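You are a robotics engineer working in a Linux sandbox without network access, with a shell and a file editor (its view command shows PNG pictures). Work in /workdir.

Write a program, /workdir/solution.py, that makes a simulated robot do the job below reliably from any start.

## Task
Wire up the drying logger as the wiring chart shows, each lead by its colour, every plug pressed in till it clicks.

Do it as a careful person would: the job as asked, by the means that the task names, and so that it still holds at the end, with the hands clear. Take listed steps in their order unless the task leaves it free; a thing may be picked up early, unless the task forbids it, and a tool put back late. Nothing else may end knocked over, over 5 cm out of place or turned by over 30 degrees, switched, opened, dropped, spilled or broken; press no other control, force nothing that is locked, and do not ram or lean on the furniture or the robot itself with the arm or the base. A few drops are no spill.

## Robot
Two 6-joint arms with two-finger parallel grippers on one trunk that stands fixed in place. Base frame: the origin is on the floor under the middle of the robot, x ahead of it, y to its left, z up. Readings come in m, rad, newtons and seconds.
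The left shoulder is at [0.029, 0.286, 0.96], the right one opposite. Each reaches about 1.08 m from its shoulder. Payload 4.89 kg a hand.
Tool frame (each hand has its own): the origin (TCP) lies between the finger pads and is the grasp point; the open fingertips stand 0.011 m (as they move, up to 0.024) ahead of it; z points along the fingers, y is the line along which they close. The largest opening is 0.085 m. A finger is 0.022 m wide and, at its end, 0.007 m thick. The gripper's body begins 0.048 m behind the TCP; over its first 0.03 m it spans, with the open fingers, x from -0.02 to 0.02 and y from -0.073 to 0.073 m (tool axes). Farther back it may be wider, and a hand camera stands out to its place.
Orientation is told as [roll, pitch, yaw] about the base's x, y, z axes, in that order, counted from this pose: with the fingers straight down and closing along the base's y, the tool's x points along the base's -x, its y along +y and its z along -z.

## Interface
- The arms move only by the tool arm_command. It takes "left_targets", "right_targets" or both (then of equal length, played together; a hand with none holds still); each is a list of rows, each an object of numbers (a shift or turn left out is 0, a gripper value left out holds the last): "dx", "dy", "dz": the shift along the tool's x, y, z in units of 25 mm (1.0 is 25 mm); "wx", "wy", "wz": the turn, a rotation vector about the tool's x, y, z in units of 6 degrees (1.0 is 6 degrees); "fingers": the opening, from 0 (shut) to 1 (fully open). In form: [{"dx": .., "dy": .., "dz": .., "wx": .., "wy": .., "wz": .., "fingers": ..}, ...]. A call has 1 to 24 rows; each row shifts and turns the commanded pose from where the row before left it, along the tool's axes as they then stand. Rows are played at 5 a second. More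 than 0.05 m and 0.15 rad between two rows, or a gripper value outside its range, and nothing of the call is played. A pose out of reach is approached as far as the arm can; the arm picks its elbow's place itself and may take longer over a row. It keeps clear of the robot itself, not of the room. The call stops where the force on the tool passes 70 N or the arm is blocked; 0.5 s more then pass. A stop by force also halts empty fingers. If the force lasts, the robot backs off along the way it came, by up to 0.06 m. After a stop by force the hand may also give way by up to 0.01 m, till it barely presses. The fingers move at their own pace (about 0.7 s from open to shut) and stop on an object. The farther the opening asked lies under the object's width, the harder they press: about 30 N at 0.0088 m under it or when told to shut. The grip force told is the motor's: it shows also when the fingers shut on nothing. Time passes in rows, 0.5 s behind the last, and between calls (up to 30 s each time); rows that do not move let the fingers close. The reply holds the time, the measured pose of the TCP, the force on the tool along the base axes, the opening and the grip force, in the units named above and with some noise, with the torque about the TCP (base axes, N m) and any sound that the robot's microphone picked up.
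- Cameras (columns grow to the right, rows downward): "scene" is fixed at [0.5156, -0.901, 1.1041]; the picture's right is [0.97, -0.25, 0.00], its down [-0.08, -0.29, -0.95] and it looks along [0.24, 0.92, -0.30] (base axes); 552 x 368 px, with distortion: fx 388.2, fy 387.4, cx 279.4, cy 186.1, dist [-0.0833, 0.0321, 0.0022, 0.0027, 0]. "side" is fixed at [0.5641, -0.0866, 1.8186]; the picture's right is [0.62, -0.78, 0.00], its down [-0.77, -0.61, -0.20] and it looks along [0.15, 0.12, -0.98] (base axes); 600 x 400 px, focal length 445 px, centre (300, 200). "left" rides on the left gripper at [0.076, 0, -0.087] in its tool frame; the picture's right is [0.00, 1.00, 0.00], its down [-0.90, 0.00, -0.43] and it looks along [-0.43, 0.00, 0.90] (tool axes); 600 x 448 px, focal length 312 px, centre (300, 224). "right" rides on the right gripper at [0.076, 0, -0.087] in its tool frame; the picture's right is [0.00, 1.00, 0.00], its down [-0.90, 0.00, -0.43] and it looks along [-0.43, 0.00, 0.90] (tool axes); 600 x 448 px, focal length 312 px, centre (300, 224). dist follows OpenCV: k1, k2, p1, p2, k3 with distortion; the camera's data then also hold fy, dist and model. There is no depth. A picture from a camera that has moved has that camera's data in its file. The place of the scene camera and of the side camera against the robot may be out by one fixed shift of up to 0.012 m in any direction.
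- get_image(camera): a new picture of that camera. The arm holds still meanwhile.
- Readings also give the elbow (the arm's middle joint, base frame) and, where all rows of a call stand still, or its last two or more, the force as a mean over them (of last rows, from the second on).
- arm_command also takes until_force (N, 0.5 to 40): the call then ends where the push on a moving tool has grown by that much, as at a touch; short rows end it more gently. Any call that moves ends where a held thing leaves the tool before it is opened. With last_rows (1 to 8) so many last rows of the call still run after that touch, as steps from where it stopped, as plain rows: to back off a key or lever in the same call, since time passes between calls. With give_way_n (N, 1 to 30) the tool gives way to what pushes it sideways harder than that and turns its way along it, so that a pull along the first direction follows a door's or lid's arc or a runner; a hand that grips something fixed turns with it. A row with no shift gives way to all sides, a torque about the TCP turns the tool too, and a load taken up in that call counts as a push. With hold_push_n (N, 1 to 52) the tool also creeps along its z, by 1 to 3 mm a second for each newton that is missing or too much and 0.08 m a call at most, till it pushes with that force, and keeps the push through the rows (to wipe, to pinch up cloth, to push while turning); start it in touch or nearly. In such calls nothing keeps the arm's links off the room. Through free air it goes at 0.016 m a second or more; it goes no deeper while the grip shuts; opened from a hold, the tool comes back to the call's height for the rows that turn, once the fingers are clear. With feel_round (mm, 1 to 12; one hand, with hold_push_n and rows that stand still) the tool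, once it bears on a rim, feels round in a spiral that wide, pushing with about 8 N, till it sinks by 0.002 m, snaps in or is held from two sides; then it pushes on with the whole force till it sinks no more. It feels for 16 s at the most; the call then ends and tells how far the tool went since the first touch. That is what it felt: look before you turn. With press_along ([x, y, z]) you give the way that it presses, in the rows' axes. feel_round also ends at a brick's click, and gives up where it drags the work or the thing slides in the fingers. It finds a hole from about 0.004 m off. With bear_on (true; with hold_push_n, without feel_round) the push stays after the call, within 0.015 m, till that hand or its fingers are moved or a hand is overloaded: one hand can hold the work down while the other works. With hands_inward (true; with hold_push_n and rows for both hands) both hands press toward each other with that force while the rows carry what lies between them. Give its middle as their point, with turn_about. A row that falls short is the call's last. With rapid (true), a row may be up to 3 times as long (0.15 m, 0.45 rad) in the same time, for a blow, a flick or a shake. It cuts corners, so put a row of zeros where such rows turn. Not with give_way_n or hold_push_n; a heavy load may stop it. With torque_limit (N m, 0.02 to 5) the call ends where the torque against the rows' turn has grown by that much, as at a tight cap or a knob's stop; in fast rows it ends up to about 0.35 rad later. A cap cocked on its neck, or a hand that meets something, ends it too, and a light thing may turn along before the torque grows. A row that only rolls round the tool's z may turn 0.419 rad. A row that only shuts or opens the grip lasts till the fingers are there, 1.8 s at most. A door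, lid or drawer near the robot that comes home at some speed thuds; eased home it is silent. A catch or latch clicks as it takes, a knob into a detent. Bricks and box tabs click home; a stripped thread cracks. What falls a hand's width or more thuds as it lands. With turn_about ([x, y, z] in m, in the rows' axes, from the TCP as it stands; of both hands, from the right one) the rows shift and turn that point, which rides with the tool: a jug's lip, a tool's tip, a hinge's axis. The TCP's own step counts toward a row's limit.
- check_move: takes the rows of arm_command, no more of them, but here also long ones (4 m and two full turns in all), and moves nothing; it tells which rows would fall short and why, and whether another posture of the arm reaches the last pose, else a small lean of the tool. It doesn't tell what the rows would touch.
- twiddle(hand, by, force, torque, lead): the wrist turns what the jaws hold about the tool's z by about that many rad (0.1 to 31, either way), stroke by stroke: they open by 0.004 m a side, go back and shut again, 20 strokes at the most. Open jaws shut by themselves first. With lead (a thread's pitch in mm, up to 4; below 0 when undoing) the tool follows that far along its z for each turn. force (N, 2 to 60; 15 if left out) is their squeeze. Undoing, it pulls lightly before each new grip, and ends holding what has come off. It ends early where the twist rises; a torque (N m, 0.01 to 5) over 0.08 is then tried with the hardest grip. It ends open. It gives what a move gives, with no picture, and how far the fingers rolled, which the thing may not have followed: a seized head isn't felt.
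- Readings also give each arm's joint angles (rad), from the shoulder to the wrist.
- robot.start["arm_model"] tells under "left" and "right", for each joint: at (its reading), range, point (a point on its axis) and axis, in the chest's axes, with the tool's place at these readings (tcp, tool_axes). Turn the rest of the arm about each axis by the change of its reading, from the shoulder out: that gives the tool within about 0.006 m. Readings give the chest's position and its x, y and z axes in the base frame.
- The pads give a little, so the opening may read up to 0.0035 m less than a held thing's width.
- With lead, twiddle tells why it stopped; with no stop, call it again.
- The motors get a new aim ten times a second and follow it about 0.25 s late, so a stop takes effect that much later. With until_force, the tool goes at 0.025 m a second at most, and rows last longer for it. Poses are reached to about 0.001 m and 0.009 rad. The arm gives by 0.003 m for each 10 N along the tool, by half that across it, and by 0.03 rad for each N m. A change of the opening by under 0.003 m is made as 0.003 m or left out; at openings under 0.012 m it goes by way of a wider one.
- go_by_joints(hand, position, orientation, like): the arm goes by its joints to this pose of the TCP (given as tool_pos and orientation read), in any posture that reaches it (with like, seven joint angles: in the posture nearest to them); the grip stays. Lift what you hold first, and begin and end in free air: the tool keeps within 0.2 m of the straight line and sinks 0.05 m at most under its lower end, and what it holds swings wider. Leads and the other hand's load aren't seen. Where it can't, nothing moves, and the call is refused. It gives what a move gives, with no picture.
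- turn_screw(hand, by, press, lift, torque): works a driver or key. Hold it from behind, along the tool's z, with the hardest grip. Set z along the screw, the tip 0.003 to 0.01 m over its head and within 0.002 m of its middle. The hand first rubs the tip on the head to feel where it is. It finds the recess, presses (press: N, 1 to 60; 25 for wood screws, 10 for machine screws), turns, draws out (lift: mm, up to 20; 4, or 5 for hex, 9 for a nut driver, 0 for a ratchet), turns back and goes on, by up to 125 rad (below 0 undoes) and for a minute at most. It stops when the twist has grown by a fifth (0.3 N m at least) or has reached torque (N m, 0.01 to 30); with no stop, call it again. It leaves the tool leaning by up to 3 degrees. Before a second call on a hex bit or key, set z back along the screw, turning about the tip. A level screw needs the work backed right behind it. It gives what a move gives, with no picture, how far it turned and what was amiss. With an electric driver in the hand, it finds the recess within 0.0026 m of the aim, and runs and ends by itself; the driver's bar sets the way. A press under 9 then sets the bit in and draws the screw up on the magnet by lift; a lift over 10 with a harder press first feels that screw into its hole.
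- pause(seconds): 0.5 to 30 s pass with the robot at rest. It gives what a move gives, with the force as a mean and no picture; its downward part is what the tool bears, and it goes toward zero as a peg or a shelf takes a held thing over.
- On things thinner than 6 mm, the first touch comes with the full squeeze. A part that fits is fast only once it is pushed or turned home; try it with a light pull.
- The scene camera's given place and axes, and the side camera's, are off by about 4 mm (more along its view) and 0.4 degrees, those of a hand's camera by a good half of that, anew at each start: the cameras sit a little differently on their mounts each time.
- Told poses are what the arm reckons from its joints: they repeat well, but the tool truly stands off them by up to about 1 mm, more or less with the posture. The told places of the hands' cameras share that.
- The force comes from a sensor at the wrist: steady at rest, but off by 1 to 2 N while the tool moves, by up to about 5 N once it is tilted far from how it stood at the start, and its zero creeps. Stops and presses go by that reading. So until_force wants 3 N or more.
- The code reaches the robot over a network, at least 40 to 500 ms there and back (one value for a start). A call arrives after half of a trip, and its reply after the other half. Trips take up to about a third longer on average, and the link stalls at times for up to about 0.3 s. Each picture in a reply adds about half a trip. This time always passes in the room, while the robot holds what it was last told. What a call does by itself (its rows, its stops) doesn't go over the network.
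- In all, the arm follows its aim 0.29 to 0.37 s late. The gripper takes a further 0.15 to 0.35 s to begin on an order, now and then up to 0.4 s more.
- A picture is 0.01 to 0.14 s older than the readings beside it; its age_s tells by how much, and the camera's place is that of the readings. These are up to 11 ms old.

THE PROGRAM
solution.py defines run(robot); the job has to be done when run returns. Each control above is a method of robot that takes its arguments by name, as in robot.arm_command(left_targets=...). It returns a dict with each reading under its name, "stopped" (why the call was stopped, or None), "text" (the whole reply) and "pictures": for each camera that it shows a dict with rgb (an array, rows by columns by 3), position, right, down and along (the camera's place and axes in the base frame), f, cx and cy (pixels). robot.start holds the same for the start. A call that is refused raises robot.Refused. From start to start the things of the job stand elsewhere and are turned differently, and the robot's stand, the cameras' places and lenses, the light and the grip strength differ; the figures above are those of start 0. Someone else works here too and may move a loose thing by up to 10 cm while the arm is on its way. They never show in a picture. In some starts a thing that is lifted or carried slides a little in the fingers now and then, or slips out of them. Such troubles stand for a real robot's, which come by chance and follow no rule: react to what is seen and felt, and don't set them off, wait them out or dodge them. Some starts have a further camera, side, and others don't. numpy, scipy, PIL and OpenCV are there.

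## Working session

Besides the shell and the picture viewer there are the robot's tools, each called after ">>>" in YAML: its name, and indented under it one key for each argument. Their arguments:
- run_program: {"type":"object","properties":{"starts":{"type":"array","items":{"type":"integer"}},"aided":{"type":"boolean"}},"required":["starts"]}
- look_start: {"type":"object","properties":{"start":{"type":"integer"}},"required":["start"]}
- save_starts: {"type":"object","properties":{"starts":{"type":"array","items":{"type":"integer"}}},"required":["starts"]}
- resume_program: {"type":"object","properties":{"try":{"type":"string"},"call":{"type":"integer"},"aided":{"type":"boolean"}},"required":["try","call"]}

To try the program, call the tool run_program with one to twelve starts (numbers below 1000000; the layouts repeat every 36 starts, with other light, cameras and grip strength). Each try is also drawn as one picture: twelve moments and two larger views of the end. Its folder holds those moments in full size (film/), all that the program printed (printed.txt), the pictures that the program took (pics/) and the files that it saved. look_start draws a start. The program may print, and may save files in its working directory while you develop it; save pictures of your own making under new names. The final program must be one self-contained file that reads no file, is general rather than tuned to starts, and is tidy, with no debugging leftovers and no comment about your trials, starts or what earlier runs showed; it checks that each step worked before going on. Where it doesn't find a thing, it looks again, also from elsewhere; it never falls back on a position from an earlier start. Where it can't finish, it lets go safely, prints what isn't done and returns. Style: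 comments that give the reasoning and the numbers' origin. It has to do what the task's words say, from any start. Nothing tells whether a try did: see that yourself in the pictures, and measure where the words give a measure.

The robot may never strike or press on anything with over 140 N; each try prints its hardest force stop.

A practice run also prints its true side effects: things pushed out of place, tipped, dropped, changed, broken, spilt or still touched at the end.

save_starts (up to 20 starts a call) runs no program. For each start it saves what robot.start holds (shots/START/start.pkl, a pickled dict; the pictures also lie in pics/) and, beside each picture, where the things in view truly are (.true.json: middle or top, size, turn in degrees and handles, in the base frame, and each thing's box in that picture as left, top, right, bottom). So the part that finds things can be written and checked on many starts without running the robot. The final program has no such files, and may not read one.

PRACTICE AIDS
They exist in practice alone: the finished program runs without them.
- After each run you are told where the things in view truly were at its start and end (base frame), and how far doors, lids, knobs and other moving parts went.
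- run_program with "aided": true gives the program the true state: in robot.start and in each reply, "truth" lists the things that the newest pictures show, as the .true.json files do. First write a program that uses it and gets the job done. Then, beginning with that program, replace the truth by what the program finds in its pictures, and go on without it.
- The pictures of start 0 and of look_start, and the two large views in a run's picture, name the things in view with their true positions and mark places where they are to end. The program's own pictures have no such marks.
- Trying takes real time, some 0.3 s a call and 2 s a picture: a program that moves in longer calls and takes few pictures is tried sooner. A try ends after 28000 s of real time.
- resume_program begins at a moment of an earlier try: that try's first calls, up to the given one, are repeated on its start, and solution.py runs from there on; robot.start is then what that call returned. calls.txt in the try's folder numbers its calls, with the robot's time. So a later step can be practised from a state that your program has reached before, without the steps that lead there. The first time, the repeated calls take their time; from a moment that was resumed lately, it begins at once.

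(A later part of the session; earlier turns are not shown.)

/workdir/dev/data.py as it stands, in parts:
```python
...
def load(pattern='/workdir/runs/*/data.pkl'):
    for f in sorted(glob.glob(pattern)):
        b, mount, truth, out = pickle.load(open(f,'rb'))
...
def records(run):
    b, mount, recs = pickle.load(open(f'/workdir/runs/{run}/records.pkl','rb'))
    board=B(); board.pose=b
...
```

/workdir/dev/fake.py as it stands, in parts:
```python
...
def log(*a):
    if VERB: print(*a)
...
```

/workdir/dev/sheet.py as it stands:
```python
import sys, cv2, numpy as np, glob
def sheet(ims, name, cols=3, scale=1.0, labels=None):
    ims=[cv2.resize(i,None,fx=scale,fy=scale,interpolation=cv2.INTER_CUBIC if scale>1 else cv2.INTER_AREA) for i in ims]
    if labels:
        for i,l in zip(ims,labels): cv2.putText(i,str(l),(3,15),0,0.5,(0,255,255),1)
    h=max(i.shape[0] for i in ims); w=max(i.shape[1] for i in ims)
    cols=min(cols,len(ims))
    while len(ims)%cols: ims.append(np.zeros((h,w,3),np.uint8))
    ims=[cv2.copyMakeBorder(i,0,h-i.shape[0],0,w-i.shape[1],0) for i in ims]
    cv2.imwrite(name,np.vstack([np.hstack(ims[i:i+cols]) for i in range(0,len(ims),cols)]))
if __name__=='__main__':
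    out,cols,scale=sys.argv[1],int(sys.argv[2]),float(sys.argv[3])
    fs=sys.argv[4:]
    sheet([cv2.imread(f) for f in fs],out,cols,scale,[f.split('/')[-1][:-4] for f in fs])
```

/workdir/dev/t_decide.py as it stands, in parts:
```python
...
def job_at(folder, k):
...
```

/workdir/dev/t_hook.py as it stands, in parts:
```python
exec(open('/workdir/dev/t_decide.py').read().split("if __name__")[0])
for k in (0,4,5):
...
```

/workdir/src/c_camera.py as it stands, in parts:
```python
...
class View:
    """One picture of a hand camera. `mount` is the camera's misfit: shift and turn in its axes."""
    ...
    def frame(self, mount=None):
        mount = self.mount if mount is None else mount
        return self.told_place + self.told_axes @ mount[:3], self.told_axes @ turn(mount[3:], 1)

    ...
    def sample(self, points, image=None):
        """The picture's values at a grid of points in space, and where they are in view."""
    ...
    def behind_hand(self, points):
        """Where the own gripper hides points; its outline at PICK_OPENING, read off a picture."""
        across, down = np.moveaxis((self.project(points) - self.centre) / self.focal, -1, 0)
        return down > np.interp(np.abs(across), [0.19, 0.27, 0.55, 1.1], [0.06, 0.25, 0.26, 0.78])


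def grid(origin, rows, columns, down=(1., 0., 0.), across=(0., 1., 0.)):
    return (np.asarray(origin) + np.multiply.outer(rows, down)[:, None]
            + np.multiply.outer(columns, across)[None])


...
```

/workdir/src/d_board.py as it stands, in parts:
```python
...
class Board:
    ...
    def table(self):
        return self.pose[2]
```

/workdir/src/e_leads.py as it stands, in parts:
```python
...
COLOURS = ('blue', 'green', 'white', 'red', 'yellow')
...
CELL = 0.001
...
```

```bash
cd /workdir && ls runs/022_start124 | head -30; grep -v -E '^\s+(push|bear|ring)|^ring' runs/022_start124/log.txt | cut -c1-330 | head -150
```

```text
calls.txt
film
film.png
log.txt
pics
printed.txt
records.pkl
s824_trouble.png
s835_trouble.png
solution.py
board [0.8848 0.0202 0.7397 0.0002] score 0.77858216 67 11
--- step at call 20, clock 35.8
plugs {'blue': [b(0.7118,0.3112)@30, b(0.7388,0.2622)@28], 'green': [g(0.7693,0.1657)@4, g(0.7618,0.1027)@-8], 'white': [w(0.7753,-0.0083)@-22, w(0.7988,0.0407)@-22], 'red': [r(0.7398,-0.1673)@-12, r(0.7503,-0.1123)@-10], 'yellow': [y(0.8158,-0.3108)@0, y(0.8158,-0.2548)@0]} covered ['green', 'white'] faults {'blue': {'r': 0.0, 
   [23] sight left y(0.8137,-0.2549)@0 crowd 0 score 0.92/1.45 err
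pick left y(0.8137,-0.2549)@0 off 0 floor 0.4
  grip 0.0128 26.5
make room left [ 0.    0.07  0.   -0.52  0.   -0.7 ]
   [32] sight right y(0.8135,-0.3107)@-6 crowd 0 score 0.88/1.38 err
pick right y(0.8135,-0.3107)@-6 off -4 floor 0.5
  grip 0.0128 26.3
   [65] 138.7 stopped stopped in row 1 (right hand): the held thing left the tool; the commanded pose is now the measured one heard None 0.0235 0.0088
  SHOULDER right [-0.  -0.1 27.3] [ 0.   2.4 -1.1] 0.0088
--- step at call 74, clock 154.9
plugs {'blue': [b(0.7108,0.3112)@30, b(0.7383,0.2622)@28], 'green': [g(0.7618,0.1027)@-8, g(0.7693,0.1662)@6], 'white': [w(0.7758,-0.0083)@-22, w(0.7988,0.0407)@-22], 'red': [r(0.7398,-0.1673)@-12, r(0.7508,-0.1123)@-10]} covered ['green', 'white'] faults {'blue': {'r': 0.0, 'l': 0.0}, 'red': {'l': 0.0, 'r': 0.0}}
   [77] sight left r(0.7493,-0.1123)@-10 crowd 0 score 0.92/0.90 err
pick left r(0.7493,-0.1123)@-10 off 0 floor 0.6
  grip 0.0128 26.7
make room left [ 0.    0.07  0.   -0.35  0.   -0.7 ]
   [86] sight right r(0.7392,-0.1677)@-10 crowd 0 score 0.80/0.96 err
pick right r(0.7392,-0.1677)@-10 off 0 floor 0.3
  grip 0.0128 27.0
  SHOULDER right [ 0.6 -0.  27.3] [ 0.   2.3 -1. ] 0.0097
--- step at call 129, clock 276.5
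plugs {'blue': [b(0.7383,0.2617)@28, b(0.7118,0.3112)@30], 'green': [g(0.7618,0.1027)@-8, g(0.7693,0.1657)@6], 'white': [w(0.7988,0.0402)@-24, w(0.7758,-0.0088)@-20]} covered ['green', 'white'] faults {'blue': {'r': 0.0, 'l': 0.0}}
   [132] sight right b(0.7373,0.2616)@28 crowd 0 score 0.94/0.93 err
pick right b(0.7373,0.2616)@28 off 0 floor 0.2
  grip 0.0128 26.9
make room right [ 0.04 -0.07  0.    0.3   0.    0.35]
   [141] sight left b(0.7103,0.3100)@32 crowd 0 score 0.91/0.95 err
pick left b(0.7103,0.3100)@32 off 0 floor 0.6
  grip 0.0128 27.1
--- step at call 176, clock 379.5
plugs {'green': [g(0.7893,0.0952)@58, g(0.8123,0.1627)@84], 'white': [w(0.7753,-0.0083)@-22, w(0.7988,0.0407)@-22]} covered ['green', 'white'] faults {}
pull free left g(0.8123,0.1627)@84 right
   [178] sight left g(0.8122,0.1628)@84 crowd 73 score 0.96/0.72 err
  top grip 0.004 height 0.0012206275545469936
  grip 0.0128 26.9
--- step at call 192, clock 435.1
plugs {'green': [g(0.7368,-0.0328)@50, g(0.8353,-0.0218)@-86], 'white': [w(0.7758,-0.0083)@-22, w(0.7983,0.0382)@-26]} covered ['white'] faults {'green': {'r': 2.2, 'l': 2.9}}
pull free right w(0.7758,-0.0083)@-22 right
   [194] sight right w(0.7746,-0.0091)@-24 crowd 0 score 0.85/1.67 err
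  top grip 0.0 height 0.0009205688045872407
  grip 0.0128 26.3
--- step at call 207, clock 483.2
plugs {'green': [g(0.8328,-0.0123)@32, g(0.6588,0.0027)@120], 'white': [w(0.7698,-0.1663)@-10, w(0.8248,0.0147)@36]} covered ['white'] faults {'green': {'l': 1.3, 'r': 2.0}}
shift left g(0.8328,-0.0123)@32 -> g(0.7448,0.0677)@17
   [209] sight left g(0.8303,-0.0144)@32 crowd 0 score 0.88/0.77 err
  top grip 0.0 height 0.006420674554507788
  grip 0.0128 26.4
--- step at call 219, clock 514.9
plugs {'green': [g(0.6843,0.0512)@138, g(0.7163,0.0572)@106], 'white': [w(0.7708,-0.1663)@-12, w(0.8243,0.0137)@36]} covered [] faults {'green': {'l': 1.9, 'r': 3.5}, 'white': {'l': 0.0, 'r': 0.0}}
   [222] sight left w(0.8233,0.0141)@38 crowd 0 score 0.92/2.27 err
pick left w(0.8233,0.0141)@38 off 0 floor 0.5
  grip 0.0128 26.8
make room left [-0.04  0.03  0.01 -0.66  0.    0.  ]
   [231] sight right w(0.7744,-0.1642)@-30 crowd 0 score 0.86/1.86 err
make room left [ 0.    0.01 -0.   -0.52  0.   -0.35]
   [234] sight right w(0.7750,-0.1624)@-36 crowd 0 score 0.81/1.81 err
pick right w(0.7750,-0.1624)@-36 off 0 floor 0.6
  grip 0.0128 26.8
--- step at call 268, clock 621.3
plugs {'green': [g(0.6858,0.0522)@134, g(0.7213,0.0487)@102]} covered [] faults {'green': {'l': 1.8, 'r': 3.5}}
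pull free left g(0.6858,0.0522)@134 left
   [270] sight left g(0.6857,0.0527)@134 crowd 19 score 0.77/0.65 err
  top grip 0.0 height 0.0013206628044618585
  grip 0.0128 26.5
--- step at call 284, clock 673.8
plugs {'green': [g(0.7568,-0.0238)@48, g(0.8378,-0.0118)@108]} covered [] faults {'green': {'r': 1.0, 'l': 2.2}}
pull free right g(0.7568,-0.0238)@48 right
   [286] sight right g(0.7544,-0.0274)@48 crowd 1 score 0.85/0.78 err
  top grip 0.004 height 0.0036214382944274037
  grip 0.0128 27.1
--- step at call 300, clock 725.6
plugs {'green': [g(0.8188,0.0127)@162, g(0.7638,-0.0718)@28]} covered [] faults {'green': {'r': 2.3, 'l': 3.9}}
shift right g(0.7638,-0.0718)@28 -> g(0.7848,-0.1318)@-17
   [302] sight right g(0.7602,-0.0741)@28 crowd 49 score 0.73/0.82 err
  top grip -0.004 height 0.004121156301947315
  grip 0.0128 26.7
--- step at call 312, clock 756.0
plugs {'green': [g(0.7768,-0.1068)@36, g(0.8128,0.0147)@152]} covered [] faults {'green': {'r': 2.3, 'l': 3.7}}
pull free right g(0.7768,-0.1068)@36 right
   [314] sight right g(0.7742,-0.1091)@34 crowd 42 score 0.78/0.83 err
  top grip -0.004 height 0.004020968302574035
  grip 0.0128 26.8
--- step at call 339, clock 824.6
plugs {'green': [g(0.7618,-0.1808)@28]} covered [] faults {}
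pull free right g(0.7618,-0.1808)@28 right
   [341] sight right g(0.7599,-0.1814)@28 crowd 41 score 0.75/0.84 err
  top grip -0.004 height 0.0037206745545078634
  grip 0.0128 27.2
--- step at call 366, clock 894.3
plugs {'green': [g(0.7608,-0.1973)@26]} covered [] faults {}
pull free right g(0.7608,-0.1973)@26 right
   [368] sight right g(0.7588,-0.1967)@26 crowd 40 score 0.77/0.86 err
  top grip -0.004 height 0.004020909553372087
  grip 0.0128 26.9
--- step at call 394, clock 964.6
plugs {'green': [g(0.7558,-0.0728)@42]} covered [] faults {}
pull free right g(0.7558,-0.0728)@42 right
   [396] sight right g(0.7537,-0.0749)@40 crowd 42 score 0.76/0.79 err
  top grip -0.004 height 0.004320662804461861
  grip 0.0128 26.0
--- step at call 421, clock 1032.6
plugs {'green': [g(0.7573,-0.1733)@34]} covered [] faults {}
pull free right g(0.7573,-0.1733)@34 right
   [423] sight right g(0.7557,-0.1727)@34 crowd 38 score 0.83/0.86 err
  top grip -0.004 height 0.0037209095533721204
  grip 0.0128 26.9
--- step at call 448, clock 1101.7
plugs {'green': [g(0.7263,-0.1753)@168]} covered [] faults {}
pull free right g(0.7263,-0.1753)@168 left
   [451] sight right g(0.7262,-0.1750)@168 crowd 0 score 0.94/0.65 err
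  top grip 0.0 height 0.0009205688045872407
  grip 0.0128 27.0
--- step at call 465, clock 1156.7
plugs {'green': [g(0.7788,-0.0378)@10, g(0.7248,0.0147)@156]} covered [] faults {'green': {'r': 0.0, 'l': 2.7}}
pull free right g(0.7788,-0.0378)@10 right
   [467] sight right g(0.7771,-0.0400)@14 crowd 0 score 0.83/0.77 err
  top grip 0.0 height 0.0007206628044619245
  grip 0.0128 26.7
--- step at call 492, clock 1222.8
plugs {'green': [g(0.7668,-0.0863)@0]} covered [] faults {}
pull free right g(0.7668,-0.0863)@0 right
   [494] sight right g(0.7654,-0.0867)@0 crowd 0 score 0.88/0.78 err
  top grip 0.0 height 0.001121332547379561
  grip 0.0128 26.8
--- step at call 507, clock 1274.7
plugs {'green': [g(0.7618,-0.1438)@0, g(0.8343,-0.0138)@68]} covered ['green'] faults {}
pull free right g(0.7618,-0.1438)@0 right
   [509] sight right g(0.7606,-0.1446)@0 crowd 0 score 0.84/0.78 err
  top grip 0.002 height 0.0004207215542806342
  grip 0.0128 26.1
--- step at call 534, clock 1344.1
plugs {'green': [g(0.7658,-0.2068)@2]} covered [] faults {}
pull free right g(0.7658,-0.2068)@2 right
   [536] sight right g(0.7645,-0.2060)@0 crowd 0 score 0.88/0.79 err
  top grip 0.0 height 0.0009208625534112835
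  grip 0.0128 26.3
--- step at call 561, clock 1413.5
plugs {'green': [g(0.7683,-0.2103)@6]} covered [] faults {}
pull free right g(0.7683,-0.2103)@6 right
   [563] sight right g(0.7667,-0.2099)@4 crowd 0 score 0.83/0.78 err
  top grip 0.0 height 0.001420721554280635
  grip 0.0128 27.1
--- step at call 589, clock 1483.8
plugs {'green': [g(0.7648,-0.0903)@2]} covered [] faults {}
pull free right g(0.7648,-0.0903)@2 right
   [591] sight right g(0.7643,-0.0903)@4 crowd 0 score 0.87/0.75 err
  top grip 0.0 height 0.0009208038039448807
  grip 0.0128 27.2
```

```bash
cd /workdir && grep -v -E '^\s+(push|bear|ring)|^ring' runs/022_start125/log.txt | cut -c1-330 | head -100; ls runs/022_start125
```

```text
board [ 0.8856  0.0201  0.7394 -0.0041] score 0.7618986 55 11
--- step at call 20, clock 32.4
plugs {'blue': [b(0.7866,0.3856)@-6, b(0.7806,0.3301)@-6], 'green': [g(0.8056,0.0876)@8, g(0.7951,0.1416)@12], 'white': [w(0.7796,-0.0219)@12, w(0.7571,0.0276)@6], 'red': [r(0.7546,-0.0909)@0, r(0.7516,-0.1449)@-4], 'yellow': [y(0.7761,-0.2559)@-8, y(0.7676,-0.3114)@-10]} covered ['green', 'white', 'red'] faults {'blue': {'r': 1
   [23] sight left y(0.7752,-0.2553)@-8 crowd 0 score 0.90/0.61 err
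pick left y(0.7752,-0.2553)@-8 off 0 floor 1.0
  grip 0.0129 39.8
make room left [ 0.    0.07  0.   -0.38  0.   -0.35]
   [32] sight right y(0.7657,-0.3098)@-18 crowd 0 score 0.95/0.72 err
pick right y(0.7657,-0.3098)@-18 off 0 floor 0.2
  grip 0.0129 39.8
--- step at call 71, clock 137.7
plugs {'blue': [b(0.7871,0.3856)@-6, b(0.7801,0.3301)@-6], 'green': [g(0.8051,0.0876)@8, g(0.7951,0.1416)@12], 'white': [w(0.7791,-0.0224)@14, w(0.7571,0.0281)@6], 'red': [r(0.7546,-0.0909)@0, r(0.7516,-0.1454)@-4]} covered ['green', 'white', 'red'] faults {'blue': {'r': 1.0, 'l': 0.0}}
shift left b(0.7801,0.3301)@-6 -> b(0.7256,0.2701)@-6
   [73] sight left b(0.7794,0.3292)@-8 crowd 0 score 0.90/0.82 err
  top grip 0.0 height 0.001271445847205066
  grip 0.0129 39.8
--- step at call 83, clock 167.2
plugs {'blue': [b(0.7866,0.3856)@-2, b(0.7266,0.2711)@-24], 'green': [g(0.8056,0.0876)@8, g(0.7951,0.1416)@12], 'white': [w(0.7796,-0.0224)@12, w(0.7571,0.0281)@6], 'red': [r(0.7546,-0.0909)@0, r(0.7516,-0.1454)@-4]} covered ['green', 'white', 'red'] faults {'blue': {'r': 0.0, 'l': 0.0}}
   [86] sight right b(0.7254,0.2708)@-24 crowd 0 score 0.87/0.74 err
pick right b(0.7254,0.2708)@-24 off 2 floor 0.3
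  grip 0.0129 39.8
make room right [ 0.   -0.03  0.    1.17  0.    0.35]
   [95] sight left b(0.7816,0.3817)@20 crowd 0 score 0.81/0.83 err
pick left b(0.7816,0.3817)@20 off 0 floor 1.0
  grip 0.0129 40.1
--- step at call 131, clock 270.6
plugs {'green': [g(0.8061,0.0881)@8, g(0.7951,0.1421)@12], 'white': [w(0.7791,-0.0224)@14, w(0.7571,0.0281)@6], 'red': [r(0.7546,-0.0909)@0, r(0.7521,-0.1454)@-4]} covered ['green', 'white', 'red'] faults {}
shift right r(0.7546,-0.0909)@0 -> r(0.7241,-0.0083)@14
   [133] sight right r(0.7524,-0.0920)@0 crowd 0 score 0.93/0.75 err
  top grip 0.0 height 0.00037130484772207595
  grip 0.0129 39.9
--- step at call 143, clock 299.7
plugs {'green': [g(0.8061,0.0876)@8, g(0.7951,0.1416)@12], 'white': [w(0.7796,-0.0219)@12, w(0.7571,0.0276)@6], 'red': [r(0.7251,-0.0089)@20, r(0.7516,-0.1454)@-4]} covered ['green', 'white'] faults {'red': {'l': 0.0, 'r': 0.0}}
shift left g(0.8061,0.0876)@8 -> g(0.8094,0.0089)@6
   [145] sight left g(0.8048,0.0876)@10 crowd 0 score 0.94/0.58 err
  top grip 0.0 height 0.0012712578478316638
  grip 0.0129 39.8
--- step at call 155, clock 328.8
plugs {'green': [g(0.8101,0.0086)@-12, g(0.7951,0.1411)@12], 'white': [w(0.7791,-0.0224)@12, w(0.7571,0.0276)@6], 'red': [r(0.7256,-0.0089)@20, r(0.7511,-0.1454)@-4]} covered ['green'] faults {'white': {'r': 0.0, 'l': 1.3}, 'red': {'l': 0.0, 'r': 0.0}}
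   [158] sight left r(0.7246,-0.0092)@20 crowd 18 score 0.90/0.70 err
pick left r(0.7246,-0.0092)@20 off 0 floor 3.4
  grip 0.0129 40.0
make room left [-0.    0.01  0.01 -0.61  0.    0.  ]
   [167] sight right r(0.7495,-0.1452)@-10 crowd 0 score 0.95/0.73 err
pick right r(0.7495,-0.1452)@-10 off 0 floor 0.1
  grip 0.0129 39.4
--- step at call 205, clock 433.1
plugs {'green': [g(0.8106,0.0076)@-6, g(0.7951,0.1411)@12], 'white': [w(0.8096,-0.0384)@126, w(0.7456,0.0036)@124]} covered ['white'] faults {'green': {'r': 0.0, 'l': 0.0}}
   [208] sight right g(0.8082,0.0081)@-4 crowd 0 score 0.88/0.51 err
pick right g(0.8082,0.0081)@-4 off 0 floor 0.2
  grip 0.0129 39.9
make room right [ 0.   -0.01  0.    0.59  0.    0.35]
   [217] sight left g(0.7951,0.1412)@18 crowd 0 score 0.92/0.43 err
pick left g(0.7951,0.1412)@18 off 0 floor 0.9
  grip 0.0129 39.6
--- step at call 257, clock 541.0
plugs {'white': [w(0.8086,-0.0379)@124, w(0.7206,-0.0524)@128]} covered ['white'] faults {}
pull free left w(0.8086,-0.0379)@124 left
   [259] sight left w(0.8063,-0.0406)@118 crowd 0 score 0.91/1.23 err
  top grip 0.0 height 0.0014713988475967277
  grip 0.0129 39.9
--- step at call 273, clock 585.6
plugs {'white': [w(0.8211,0.0101)@-76, w(0.7941,0.0861)@-78]} covered [] faults {'white': {'l': 1.3, 'r': 0.3}}
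pull free right w(0.8211,0.0101)@-76 right
   [274] 592.9 stopped  heard thud 0.0244 0.0238
TROUBLE white a white plug is not where it was
--- step at call 279, clock 599.9
plugs {'white': [w(0.7326,0.2541)@96, w(0.8186,-0.0509)@-40]} covered [] faults {'white': {'r': 0.0, 'l': 0.6}}
pull free left w(0.7326,0.2541)@96 right
   [281] sight left w(0.7316,0.2548)@98 crowd 0 score 0.93/1.50 err
  top grip 0.0 height 0.001271445847205066
  grip 0.0129 40.1
--- step at call 296, clock 656.5
plugs {'white': [w(0.7031,0.0726)@70, w(0.7686,-0.0854)@-6]} covered [] faults {'white': {'l': 0.2, 'r': 0.0}}
shift left w(0.7031,0.0726)@70 -> w(0.7056,0.0726)@10
   [298] sight left w(0.7036,0.0747)@70 crowd 0 score 0.92/1.07 err
  top grip 0.0 height 0.001271551596632281
  grip 0.0129 39.8
--- step at call 308, clock 685.4
plugs {'white': [w(0.7231,-0.0414)@-4, w(0.7071,0.0726)@32]} covered [] faults {'white': {'r': 0.0, 'l': 0.0}}
   [311] sight right w(0.7222,-0.0419)@-6 crowd 0 score 0.95/0.75 err
pick right w(0.7222,-0.0419)@-6 off 0 floor -0.1
  grip 0.0129 40.0
make room right [ 0.01 -0.03  0.    0.89  0.    0.7 ]
   [320] sight left w(0.7076,0.0710)@44 crowd 0 score 0.92/0.71 err
make room right [ 0.04 -0.02  0.    0.    0.    0.  ]
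   [323] sight left w(0.7134,0.0670)@54 crowd 0 score 0.85/0.80 err
make room right [ 0.04 -0.04  0.    0.    0.    0.  ]
   [326] sight left w(0.7202,0.0619)@62 crowd 0 score 0.89/0.91 err
make room right [-0.   -0.1   0.   -0.26  0.    0.  ]
   [329] sight left w(0.7229,0.0585)@66 crowd 0 score 0.92/1.00 err
pick left w(0.7229,0.0585)@66 off 0 floor 1.0
  grip 0.0129 39.0
   [362] 796.8 stopped stopped in row 5 (right hand): the force on the tool passed its limit at 97 N (the readings are from after the heard None 0.0244 0.0244
TROUBLE white a move was stopped: stopped in row 5 (right hand): the force on the tool passed its limit at 97 N (the readings are from after the stop); the commanded pose is now the measured one
plugged 10 10 {'blue': 2, 'green': 2, 'white': 5, 'red': 2, 'yellow': 1} 806.7
calls.txt
film
film.png
log.txt
pics
printed.txt
records.pkl
s276_trouble.png
s363_trouble.png
solution.py
```

```bash
cd /workdir && grep -v -E '^\s+(push|bear|ring)|^ring' runs/022_start123/log.txt | cut -c1-330 | head -100; ls runs/022_start123
```

```text
board [ 0.8844 -0.0797  0.7391 -0.0004] score 0.74710506 64 11
--- step at call 23, clock 39.9
plugs {'blue': [b(0.7824,0.2508)@-32, b(0.7524,0.2038)@-34], 'green': [g(0.8014,0.1083)@-22, g(0.7789,0.0568)@-24], 'white': [w(0.8149,-0.0592)@2, w(0.8114,-0.0032)@2], 'red': [r(0.7599,-0.2962)@22, r(0.7389,-0.2442)@24], 'yellow': [y(0.7684,-0.4477)@22, y(0.7479,-0.3957)@22]} covered ['blue', 'green', 'white', 'red', 'yellow'] 
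pull free left b(0.7824,0.2508)@-32 left
   [25] sight left b(0.7817,0.2511)@-32 crowd 0 score 0.81/0.76 err
  top grip 0.0 height 0.0016147401567709885
  grip 0.0129 32.8
--- step at call 51, clock 116.7
plugs {'blue': [b(0.7319,0.1648)@-176, b(0.7544,0.0098)@-104], 'green': [g(0.7989,0.1093)@-16], 'white': [w(0.8104,-0.0107)@0, w(0.8144,-0.0582)@2], 'red': [r(0.7604,-0.2967)@22, r(0.7389,-0.2452)@22], 'yellow': [y(0.7479,-0.3957)@22, y(0.7689,-0.4477)@22]} covered ['blue'] faults {'white': {'l': 0.0, 'r': 0.0}, 'red': {'l': 0.0
   [54] sight left w(0.8090,-0.0106)@0 crowd 0 score 0.93/1.39 err
pick left w(0.8090,-0.0106)@0 off 0 floor 0.7
  grip 0.0129 32.3
make room left [ 0.    0.07  0.   -0.52  0.   -0.35]
   [63] sight right w(0.8140,-0.0554)@-12 crowd 0 score 0.96/1.49 err
pick right w(0.8140,-0.0554)@-12 off 0 floor -0.0
  grip 0.0129 33.3
--- step at call 98, clock 220.1
plugs {'blue': [b(0.7324,0.1653)@-178, b(0.7404,0.0538)@-118], 'green': [g(0.7989,0.1088)@-16, g(0.7799,0.0578)@-24], 'red': [r(0.7604,-0.2967)@22, r(0.7389,-0.2447)@24], 'yellow': [y(0.7464,-0.3972)@22, y(0.7684,-0.4492)@20]} covered ['blue'] faults {'green': {'r': 0.0, 'l': 1.2}, 'red': {'l': 0.0, 'r': 0.0}, 'yellow': {'l': 1.
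   [101] sight left r(0.7377,-0.2456)@22 crowd 0 score 0.91/0.74 err
pick left r(0.7377,-0.2456)@22 off 0 floor 0.7
  grip 0.0129 33.3
make room left [ 0.01  0.08  0.   -1.17  0.   -0.7 ]
   [110] sight right r(0.7604,-0.2930)@-8 crowd 0 score 0.92/0.81 err
pick right r(0.7604,-0.2930)@-8 off 0 floor 0.1
  grip 0.0129 32.5
--- step at call 146, clock 326.9
plugs {'blue': [b(0.7324,0.1653)@-178, b(0.7404,0.0533)@-118], 'green': [g(0.8004,0.1083)@-18, g(0.7799,0.0578)@-24], 'yellow': [y(0.7474,-0.3962)@22, y(0.7684,-0.4487)@20]} covered ['blue', 'green'] faults {'yellow': {'l': 1.0, 'r': 0.0}}
shift right y(0.7474,-0.3962)@22 -> y(0.6844,-0.2562)@-38
   [148] sight right y(0.7466,-0.3963)@22 crowd 0 score 0.95/1.02 err
  top grip 0.0 height 0.0004148459064801102
  grip 0.0129 32.8
--- step at call 159, clock 360.0
plugs {'blue': [b(0.7319,0.1653)@-178, b(0.7399,0.0538)@-118], 'green': [g(0.7989,0.1088)@-16, g(0.7789,0.0583)@-24], 'yellow': [y(0.6919,-0.2582)@8, y(0.7544,-0.4357)@-36]} covered ['blue'] faults {'green': {'r': 0.0, 'l': 1.5}, 'yellow': {'l': 0.0, 'r': 0.0}}
   [162] sight left y(0.6908,-0.2589)@6 crowd 0 score 0.93/0.76 err
pick left y(0.6908,-0.2589)@6 off 0 floor 0.6
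  grip 0.0129 33.1
make room left [ 0.    0.01  0.   -0.89  0.   -0.35]
   [171] sight right y(0.7516,-0.4328)@-34 crowd 0 score 0.93/0.91 err
pick right y(0.7516,-0.4328)@-34 off 0 floor 0.2
  grip 0.0129 32.1
--- step at call 207, clock 465.9
plugs {'blue': [b(0.7324,0.1653)@-178, b(0.7404,0.0538)@-118], 'green': [g(0.7989,0.1088)@-16, g(0.7799,0.0578)@-24]} covered ['blue'] faults {'green': {'r': 0.0, 'l': 1.5}}
shift left g(0.7989,0.1088)@-16 -> g(0.7844,0.2088)@-1
   [209] sight left g(0.7976,0.1085)@-16 crowd 8 score 0.88/0.75 err
  top grip 0.002 height 0.0013149869056107155
  grip 0.0129 32.9
--- step at call 219, clock 496.0
plugs {'blue': [b(0.7309,0.1778)@170, b(0.7404,0.0538)@-120], 'green': [g(0.7854,0.2093)@8, g(0.7794,0.0578)@-24]} covered ['blue'] faults {'green': {'r': 0.0, 'l': 0.0}}
   [222] sight right g(0.7776,0.0593)@-24 crowd 0 score 0.77/0.55 err
pick right g(0.7776,0.0593)@-24 off 0 floor -0.2
  grip 0.0129 32.7
make room right [-0.   -0.01  0.01  0.68  0.    0.  ]
   [231] sight left g(0.7846,0.2062)@22 crowd 0 score 0.93/0.66 err
make room right [ 0.   -0.01 -0.    0.26  0.    0.35]
   [234] sight left g(0.7845,0.2066)@22 crowd 0 score 0.86/0.66 err
pick left g(0.7845,0.2066)@22 off 0 floor 0.9
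  grip 0.0129 33.2
   [268] 605.4 stopped stopped in row 1 (left hand): the held thing left the tool; the commanded pose is now the measured one heard None 0.0091 0.0236
  SHOULDER left [ 1.1 -0.2 27.6] [-0.1  1.  -0.2] 0.0091
   [274] 618.6 stopped  heard thud 0.0239 0.0236
--- step at call 277, clock 622.0
plugs {'blue': [b(0.7299,0.1508)@112, b(0.7889,0.1078)@96]} covered [] faults {'blue': {'r': 1.6, 'l': 0.9}}
pull free left b(0.7299,0.1508)@112 left
   [279] sight left b(0.7290,0.1509)@112 crowd 0 score 0.94/0.74 err
  top grip 0.0 height 0.0011153159032685211
  grip 0.0129 32.3
--- step at call 293, clock 675.9
plugs {'blue': [b(0.7644,-0.0172)@0, b(0.7224,-0.0092)@4]} covered [] faults {'blue': {'l': 0.0, 'r': 0.0}}
   [296] sight left b(0.7196,-0.0100)@8 crowd 0 score 0.77/0.67 err
pick left b(0.7196,-0.0100)@8 off 0 floor 0.7
  grip 0.003 32.9
TROUBLE blue the left hand missed its plug
--- step at call 307, clock 709.1
plugs {'blue': [b(0.7644,-0.0157)@0, b(0.7379,-0.0027)@12]} covered [] faults {'blue': {'l': 1.9, 'r': 1.2}}
shift left b(0.7379,-0.0027)@12 -> b(0.7244,0.0373)@12
   [309] sight left b(0.7357,-0.0043)@10 crowd 1 score 0.90/0.77 err
  top grip -0.004 height 0.0014147989067073707
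  grip 0.022 32.8
TROUBLE blue the left hand missed its plug
--- step at call 318, clock 738.4
plugs {'blue': [b(0.7399,-0.0022)@12, b(0.7649,-0.0117)@6]} covered [] faults {'blue': {'r': 1.2, 'l': 1.7}}
shift left b(0.7399,-0.0022)@12 -> b(0.7244,0.0378)@12
   [320] sight left b(0.7375,-0.0051)@12 crowd 0 score 0.88/0.78 err
  top grip -0.004 height 0.008715174903573986
  grip 0.0 25.5
TROUBLE blue the left hand missed its plug
--- step at call 329, clock 763.9
plugs {'blue': [b(0.7404,0.0003)@16, b(0.7664,-0.0212)@0]} covered [] faults {'blue': {'l': 1.2, 'r': 1.5}}
shift right b(0.7664,-0.0212)@0 -> b(0.7644,-0.0612)@0
   [331] sight right b(0.7652,-0.0205)@0 crowd 6 score 0.90/0.85 err
  top grip 0.0 height 0.0011147989067074038
  grip 0.0129 32.1
--- step at call 342, clock 794.4
plugs {'blue': [b(0.7424,-0.0022)@28, b(0.7654,-0.0612)@-2]} covered [] faults {'blue': {'l': 0.0, 'r': 0.0}}
   [345] sight left b(0.7417,-0.0029)@26 crowd 0 score 0.70/0.64 err
pick left b(0.7417,-0.0029)@26 off 0 floor 1.0
  grip 0.0129 32.9
make room left [ 0.    0.07  0.   -0.98  0.   -0.35]
   [354] sight right b(0.7626,-0.0578)@-18 crowd 0 score 0.93/0.70 err
make room left [ 0.    0.02 -0.   -0.26  0.   -0.35]
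calls.txt
film
film.png
log.txt
pics
printed.txt
records.pkl
s303_trouble.png
s314_trouble.png
s325_trouble.png
solution.py
```

```bash
cd /workdir && cat dev/t_decide.py dev/data.py; ls runs/022_start123/pics | head -40
```

```text
"""Replays the overview pictures of logged steps through decide()."""
import sys,re,pickle,glob
args=sys.argv[1:]; sys.argv=['x']; exec(open('/workdir/dev/fake.py').read().split("class FakeArms")[0])
def job_at(folder, k):
    pose,mount,rec=pickle.load(open(folder+'/records.pkl','rb')); L=open(folder+'/log.txt').read()
    n=[int(x) for x in re.findall(r'step at call (\d+)',L)][k]
    loose=re.findall(r"'(\w+)': \[",re.findall(r'plugs (\{.*?\]\})',L)[k])
    j=Job.__new__(Job); j.board=Board(); j.board.pose,j.board.mount=pose,mount
    j.plugged={s for c in COLOURS if c not in loose for s in CHART[c].values()}; j.tries=dict.fromkeys(COLOURS,0); j.mishaps=dict(j.tries)
    rs=[r for r in rec if r[0]<=n]; use=rs[-2:]
    while len(rs)>len(use)+1 and rs[-len(use)-1][0]>=use[0][0]-3 and abs(rs[-len(use)-1][3][0][2]-pose[2]-.29)<.005: use=rs[-len(use)-2:]
    j.table=Table([View(r[1],r[2],mount[r[1]]) for r in use],j.board,loose)
    return j
if __name__=='__main__':
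    for a in args:
        f,ks=a.split(':')
        for folder in sorted(glob.glob('/workdir/runs/'+f)):
            for k in map(int,ks.split(',')):
                j=job_at(folder,k); c,act=j.decide()
                print(folder[-8:],k,'covered',[c[0] for c in j.table.plugs if len(j.table.plugs[c])==2 and not j.table.is_free(c)],'hooks',j.crossings([c for c in j.table.plugs if len(j.table.plugs[c])==2 and not j.table.is_free(c)])[:1],act.func.__name__,*act.args)
import pickle, glob, sys
sys.path.insert(0,'/workdir/dev')
from sheet import sheet
for f in sorted(glob.glob('/workdir/src/[a-f]*.py')): exec(open(f).read())
np.set_printoptions(precision=4, suppress=True, linewidth=200)
def load(pattern='/workdir/runs/*/data.pkl'):
    for f in sorted(glob.glob(pattern)):
        b, mount, truth, out = pickle.load(open(f,'rb'))
        yield f.split('/')[-2], b, truth, [(tag, View(h, pic, mount[h]), t) for tag, h, pic, pose, t in out]
def bgr(a): return np.ascontiguousarray(np.clip(a,0,255).astype(np.uint8)[..., ::-1])
class B: pass
def records(run):
    b, mount, recs = pickle.load(open(f'/workdir/runs/{run}/records.pkl','rb'))
    board=B(); board.pose=b
    return board, [(n, View(h, pic, mount[h]), t, held) for n,h,pic,pose,t,held in recs]
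000_left.json
000_left.png
000_right.json
000_right.png
000_scene.json
000_scene.png
000_side.json
000_side.png
002_left.json
002_left.png
003_right.json
003_right.png
006_left.json
006_left.png
007_right.json
007_right.png
009_left.json
009_left.png
011_right.json
011_right.png
013_left.json
013_left.png
014_right.json
014_right.png
019_left.json
019_left.png
020_right.json
020_right.png
024_left.json
024_left.png
025_right.json
025_right.png
028_left.json
028_left.png
029_right.json
029_right.png
032_left.json
032_left.png
050_left.json
050_left.png
```

View /workdir/runs/022_start123/film.png

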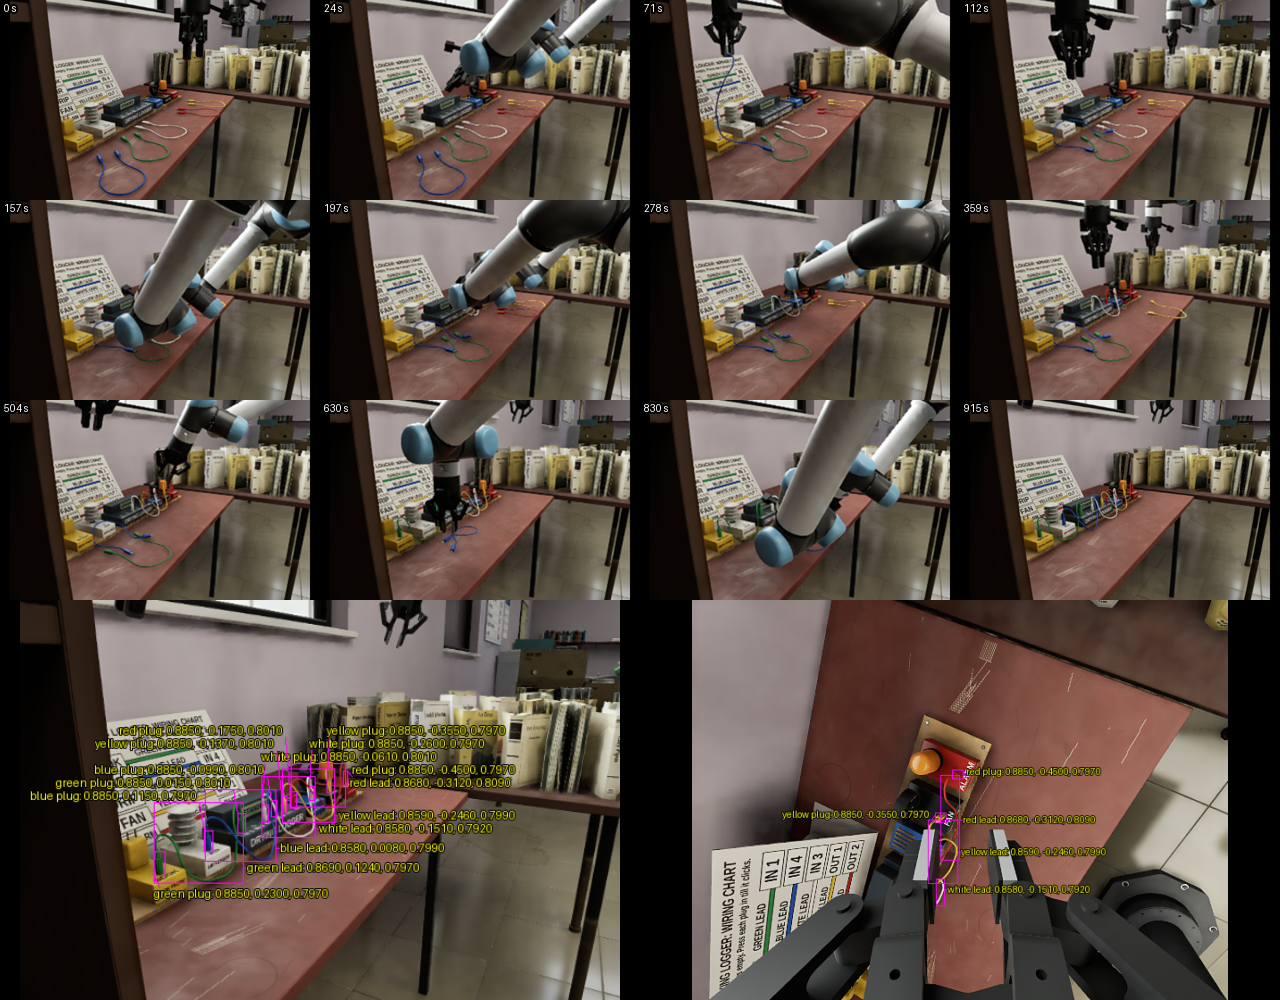

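```bash
cd /workdir && cat > dev/v8.py <<'EOF'
"""Shows the overview of logged steps: pictures, top map and masks. usage: RUN:step,step"""
import sys
args0=sys.argv[1:]; sys.argv=['x']
exec(open('/workdir/dev/t_decide.py').read().split("if __name__")[0])
COL={'blue':(255,80,0),'green':(0,200,0),'white':(255,255,255),'red':(0,0,255),'yellow':(0,220,255)}
def views_at(folder,k):
    pose,mount,rec=pickle.load(open(folder+'/records.pkl','rb')); L=open(folder+'/log.txt').read()
    n=[int(x) for x in re.findall(r'step at call (\d+)',L)][k]
    rs=[r for r in rec if r[0]<=n]; use=rs[-2:]
    while len(rs)>len(use)+1 and rs[-len(use)-1][0]>=use[0][0]-3 and abs(rs[-len(use)-1][3][0][2]-pose[2]-.29)<.005: use=rs[-len(use)-2:]
    return [View(r[1],r[2],mount[r[1]]) for r in use],[r[0] for r in use]
def top(j,views):
    pts=grid(j.table.corner,np.arange(0,0.33,CELL),np.arange(0,1.2,CELL)); img=np.zeros(pts.shape,np.uint8); near=np.full(pts.shape[:2],9.)
    for v in views:
        rgb,seen=v.sample(pts); d=np.linalg.norm(pts-v.frame()[0],axis=-1); seen&=~v.behind_hand(pts)&(d<near)
        img[seen]=np.clip(rgb[seen],0,255); near[seen]=d[seen]
    return img[...,::-1]
rows=[]
for a in args0:
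    f,ks=a.split(':'); folder=glob.glob('/workdir/runs/'+f)[0]
    for k in map(int,ks.split(',')):
        j=job_at(folder,k); vs,ns=views_at(folder,k); print(f,k,ns)
        img=top(j,vs); m=np.zeros((270,1200,3),np.uint8)
        for c in COLOURS: m[j.table.masks[c]>0]=COL[c]
        row=np.ascontiguousarray(img[::-1,::-1]) if 'nomask' in globals() or len(args0)+len(ks.split(','))>3 else np.ascontiguousarray(np.vstack([img[::-1,::-1],m[::-1,::-1]]))
        cv2.putText(row,f'{f} {k}',(5,15),0,0.5,(255,255,255)); rows.append(row)
cv2.imwrite('/workdir/v/o.png',np.vstack(rows))
EOF
python dev/v8.py 022_start123:0,1
```

```text
022_start123 0 [22, 23]
022_start123 1 [38, 39, 41, 42, 44, 45, 47, 48, 50, 51]
```

View /workdir/v/o.png

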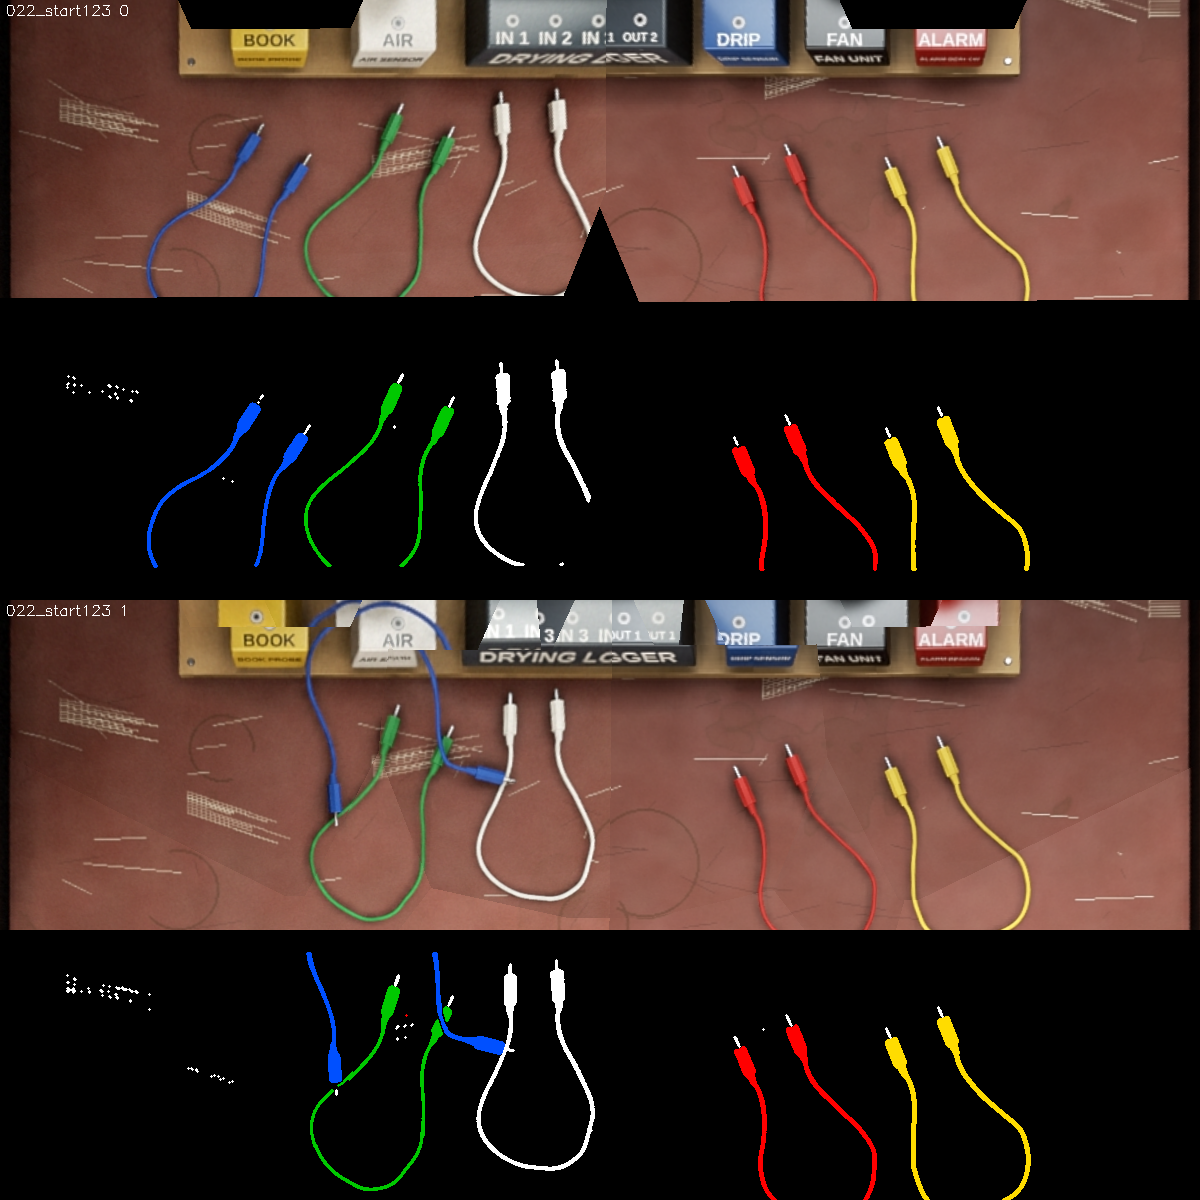

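```bash
cd /workdir && python - <<'EOF'
import glob,json,pickle
for d in sorted(glob.glob('runs/02[012]_start*')):
    pose,mount,rec=pickle.load(open(d+'/records.pkl','rb'))
    l=[r for r in rec if r[1]=='left'][0]; r=[r for r in rec if r[1]=='right'][0]
    import numpy as np
    def info(x):
        p=x[2]; place,axes=x[3]
        return p['rgb'].shape[:2], round(p['f']), round(p['cx']), round(p['cy']), np.round(axes.T@(np.array(p['position'])-place),3).tolist(), np.round(axes.T@np.array(p['along']),2).tolist(), p.get('dist')
    print(d[5:], np.round(pose,3), info(l), info(r)[1])
EOF
cat runs/022_start123/pics/000_left.json
```

```text
020_start101 [ 0.886  0.02   0.74  -0.001] ((448, 600), 312, 300, 224, [0.075, 0.001, -0.087], [-0.43, 0.0, 0.9], None) 312
020_start102 [0.885 0.02  0.74  0.   ] ((448, 600), 312, 300, 224, [0.075, 0.001, -0.087], [-0.43, 0.0, 0.9], None) 312
020_start72 [ 0.885 -0.031  0.74   0.004] ((448, 600), 312, 300, 224, [0.075, 0.0, -0.086], [-0.43, -0.0, 0.9], None) 312
020_start75 [ 0.885  0.02   0.739 -0.002] ((448, 600), 312, 300, 224, [0.076, 0.0, -0.087], [-0.43, -0.0, 0.9], None) 312
020_start78 [0.885 0.02  0.74  0.001] ((448, 600), 312, 300, 224, [0.075, 0.001, -0.087], [-0.43, -0.0, 0.9], None) 312
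020_start79 [0.885 0.02  0.74  0.002] ((448, 600), 312, 300, 224, [0.075, 0.001, -0.087], [-0.43, 0.0, 0.9], None) 312
020_start80 [0.885 0.02  0.74  0.   ] ((448, 600), 312, 300, 224, [0.076, 0.001, -0.087], [-0.43, 0.0, 0.9], None) 312
020_start81 [0.885 0.02  0.74  0.   ] ((448, 600), 312, 300, 224, [0.075, 0.001, -0.086], [-0.43, 0.0, 0.9], None) 312
020_start82 [0.885 0.02  0.74  0.001] ((448, 600), 312, 300, 224, [0.075, 0.0, -0.087], [-0.43, 0.0, 0.9], None) 312
020_start83 [0.885 0.02  0.74  0.   ] ((448, 600), 312, 300, 224, [0.076, 0.001, -0.087], [-0.43, -0.0, 0.9], None) 312
020_start84 [ 0.885  0.02   0.74  -0.002] ((448, 600), 312, 300, 224, [0.075, 0.001, -0.086], [-0.43, -0.0, 0.9], None) 312
020_start96 [0.885 0.02  0.74  0.   ] ((448, 600), 312, 300, 224, [0.075, 0.001, -0.086], [-0.43, -0.0, 0.9], None) 312
021_start75 [ 0.885  0.02   0.739 -0.002] ((448, 600), 312, 300, 224, [0.075, 0.001, -0.087], [-0.43, -0.0, 0.9], None) 312
021_start78 [0.885 0.02  0.74  0.001] ((448, 600), 312, 300, 224, [0.075, 0.001, -0.087], [-0.43, -0.0, 0.9], None) 312
021_start84 [ 0.885  0.02   0.74  -0.001] ((448, 600), 312, 300, 224, [0.075, 0.001, -0.087], [-0.43, -0.0, 0.9], None) 312
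021_start96 [0.885 0.02  0.74  0.001] ((448, 600), 312, 300, 224, [0.075, 0.001, -0.086], [-0.43, -0.0, 0.9], None) 312
022_start121 [0.885 0.02  0.74  0.001] ((448, 600), 312, 300, 224, [0.076, 0.001, -0.086], [-0.43, 0.0, 0.9], None) 312
022_start122 [ 0.885  0.02   0.74  -0.   ] ((448, 600), 312, 300, 224, [0.075, 0.001, -0.086], [-0.43, -0.0, 0.9], None) 312
022_start123 [ 0.884 -0.08   0.739 -0.   ] ((448, 600), 312, 300, 224, [0.075, 0.001, -0.087], [-0.43, -0.0, 0.9], None) 312
022_start124 [0.885 0.02  0.74  0.   ] ((448, 600), 312, 300, 224, [0.075, 0.001, -0.087], [-0.43, 0.0, 0.9], None) 312
022_start125 [ 0.886  0.02   0.739 -0.004] ((448, 600), 312, 300, 224, [0.076, 0.001, -0.086], [-0.43, -0.0, 0.9], None) 312
022_start128 [0.885 0.02  0.74  0.001] ((448, 600), 312, 300, 224, [0.076, 0.001, -0.087], [-0.43, -0.0, 0.9], None) 312
022_start129 [ 0.885  0.02   0.74  -0.   ] ((448, 600), 312, 300, 224, [0.075, 0.001, -0.087], [-0.43, -0.0, 0.9], None) 312
022_start130 [0.885 0.02  0.74  0.002] ((448, 600), 312, 300, 224, [0.075, 0.0, -0.087], [-0.43, -0.0, 0.9], None) 312
022_start131 [0.885 0.02  0.739 0.   ] ((448, 600), 312, 300, 224, [0.076, 0.001, -0.086], [-0.43, -0.0, 0.9], None) 312
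022_start133 [0.886 0.019 0.74  0.001] ((448, 600), 312, 300, 224, [0.075, 0.001, -0.087], [-0.43, -0.0, 0.9], None) 312
022_start135 [0.885 0.02  0.74  0.003] ((448, 600), 312, 300, 224, [0.075, 0.001, -0.087], [-0.43, -0.0, 0.9], None) 312
022_start136 [ 0.885  0.02   0.74  -0.001] ((448, 600), 312, 300, 224, [0.075, 0.001, -0.086], [-0.43, 0.0, 0.9], None) 312
{"position": [0.4754, 0.1015, 1.1386], "right": [0.0, 1.0, 0.0012], "down": [0.9031, -0.0005, 0.4293], "along": [0.4293, 0.001, -0.9031], "f": 311.5, "cx": 300.0, "cy": 224.0, "age_s": 0.028}
```

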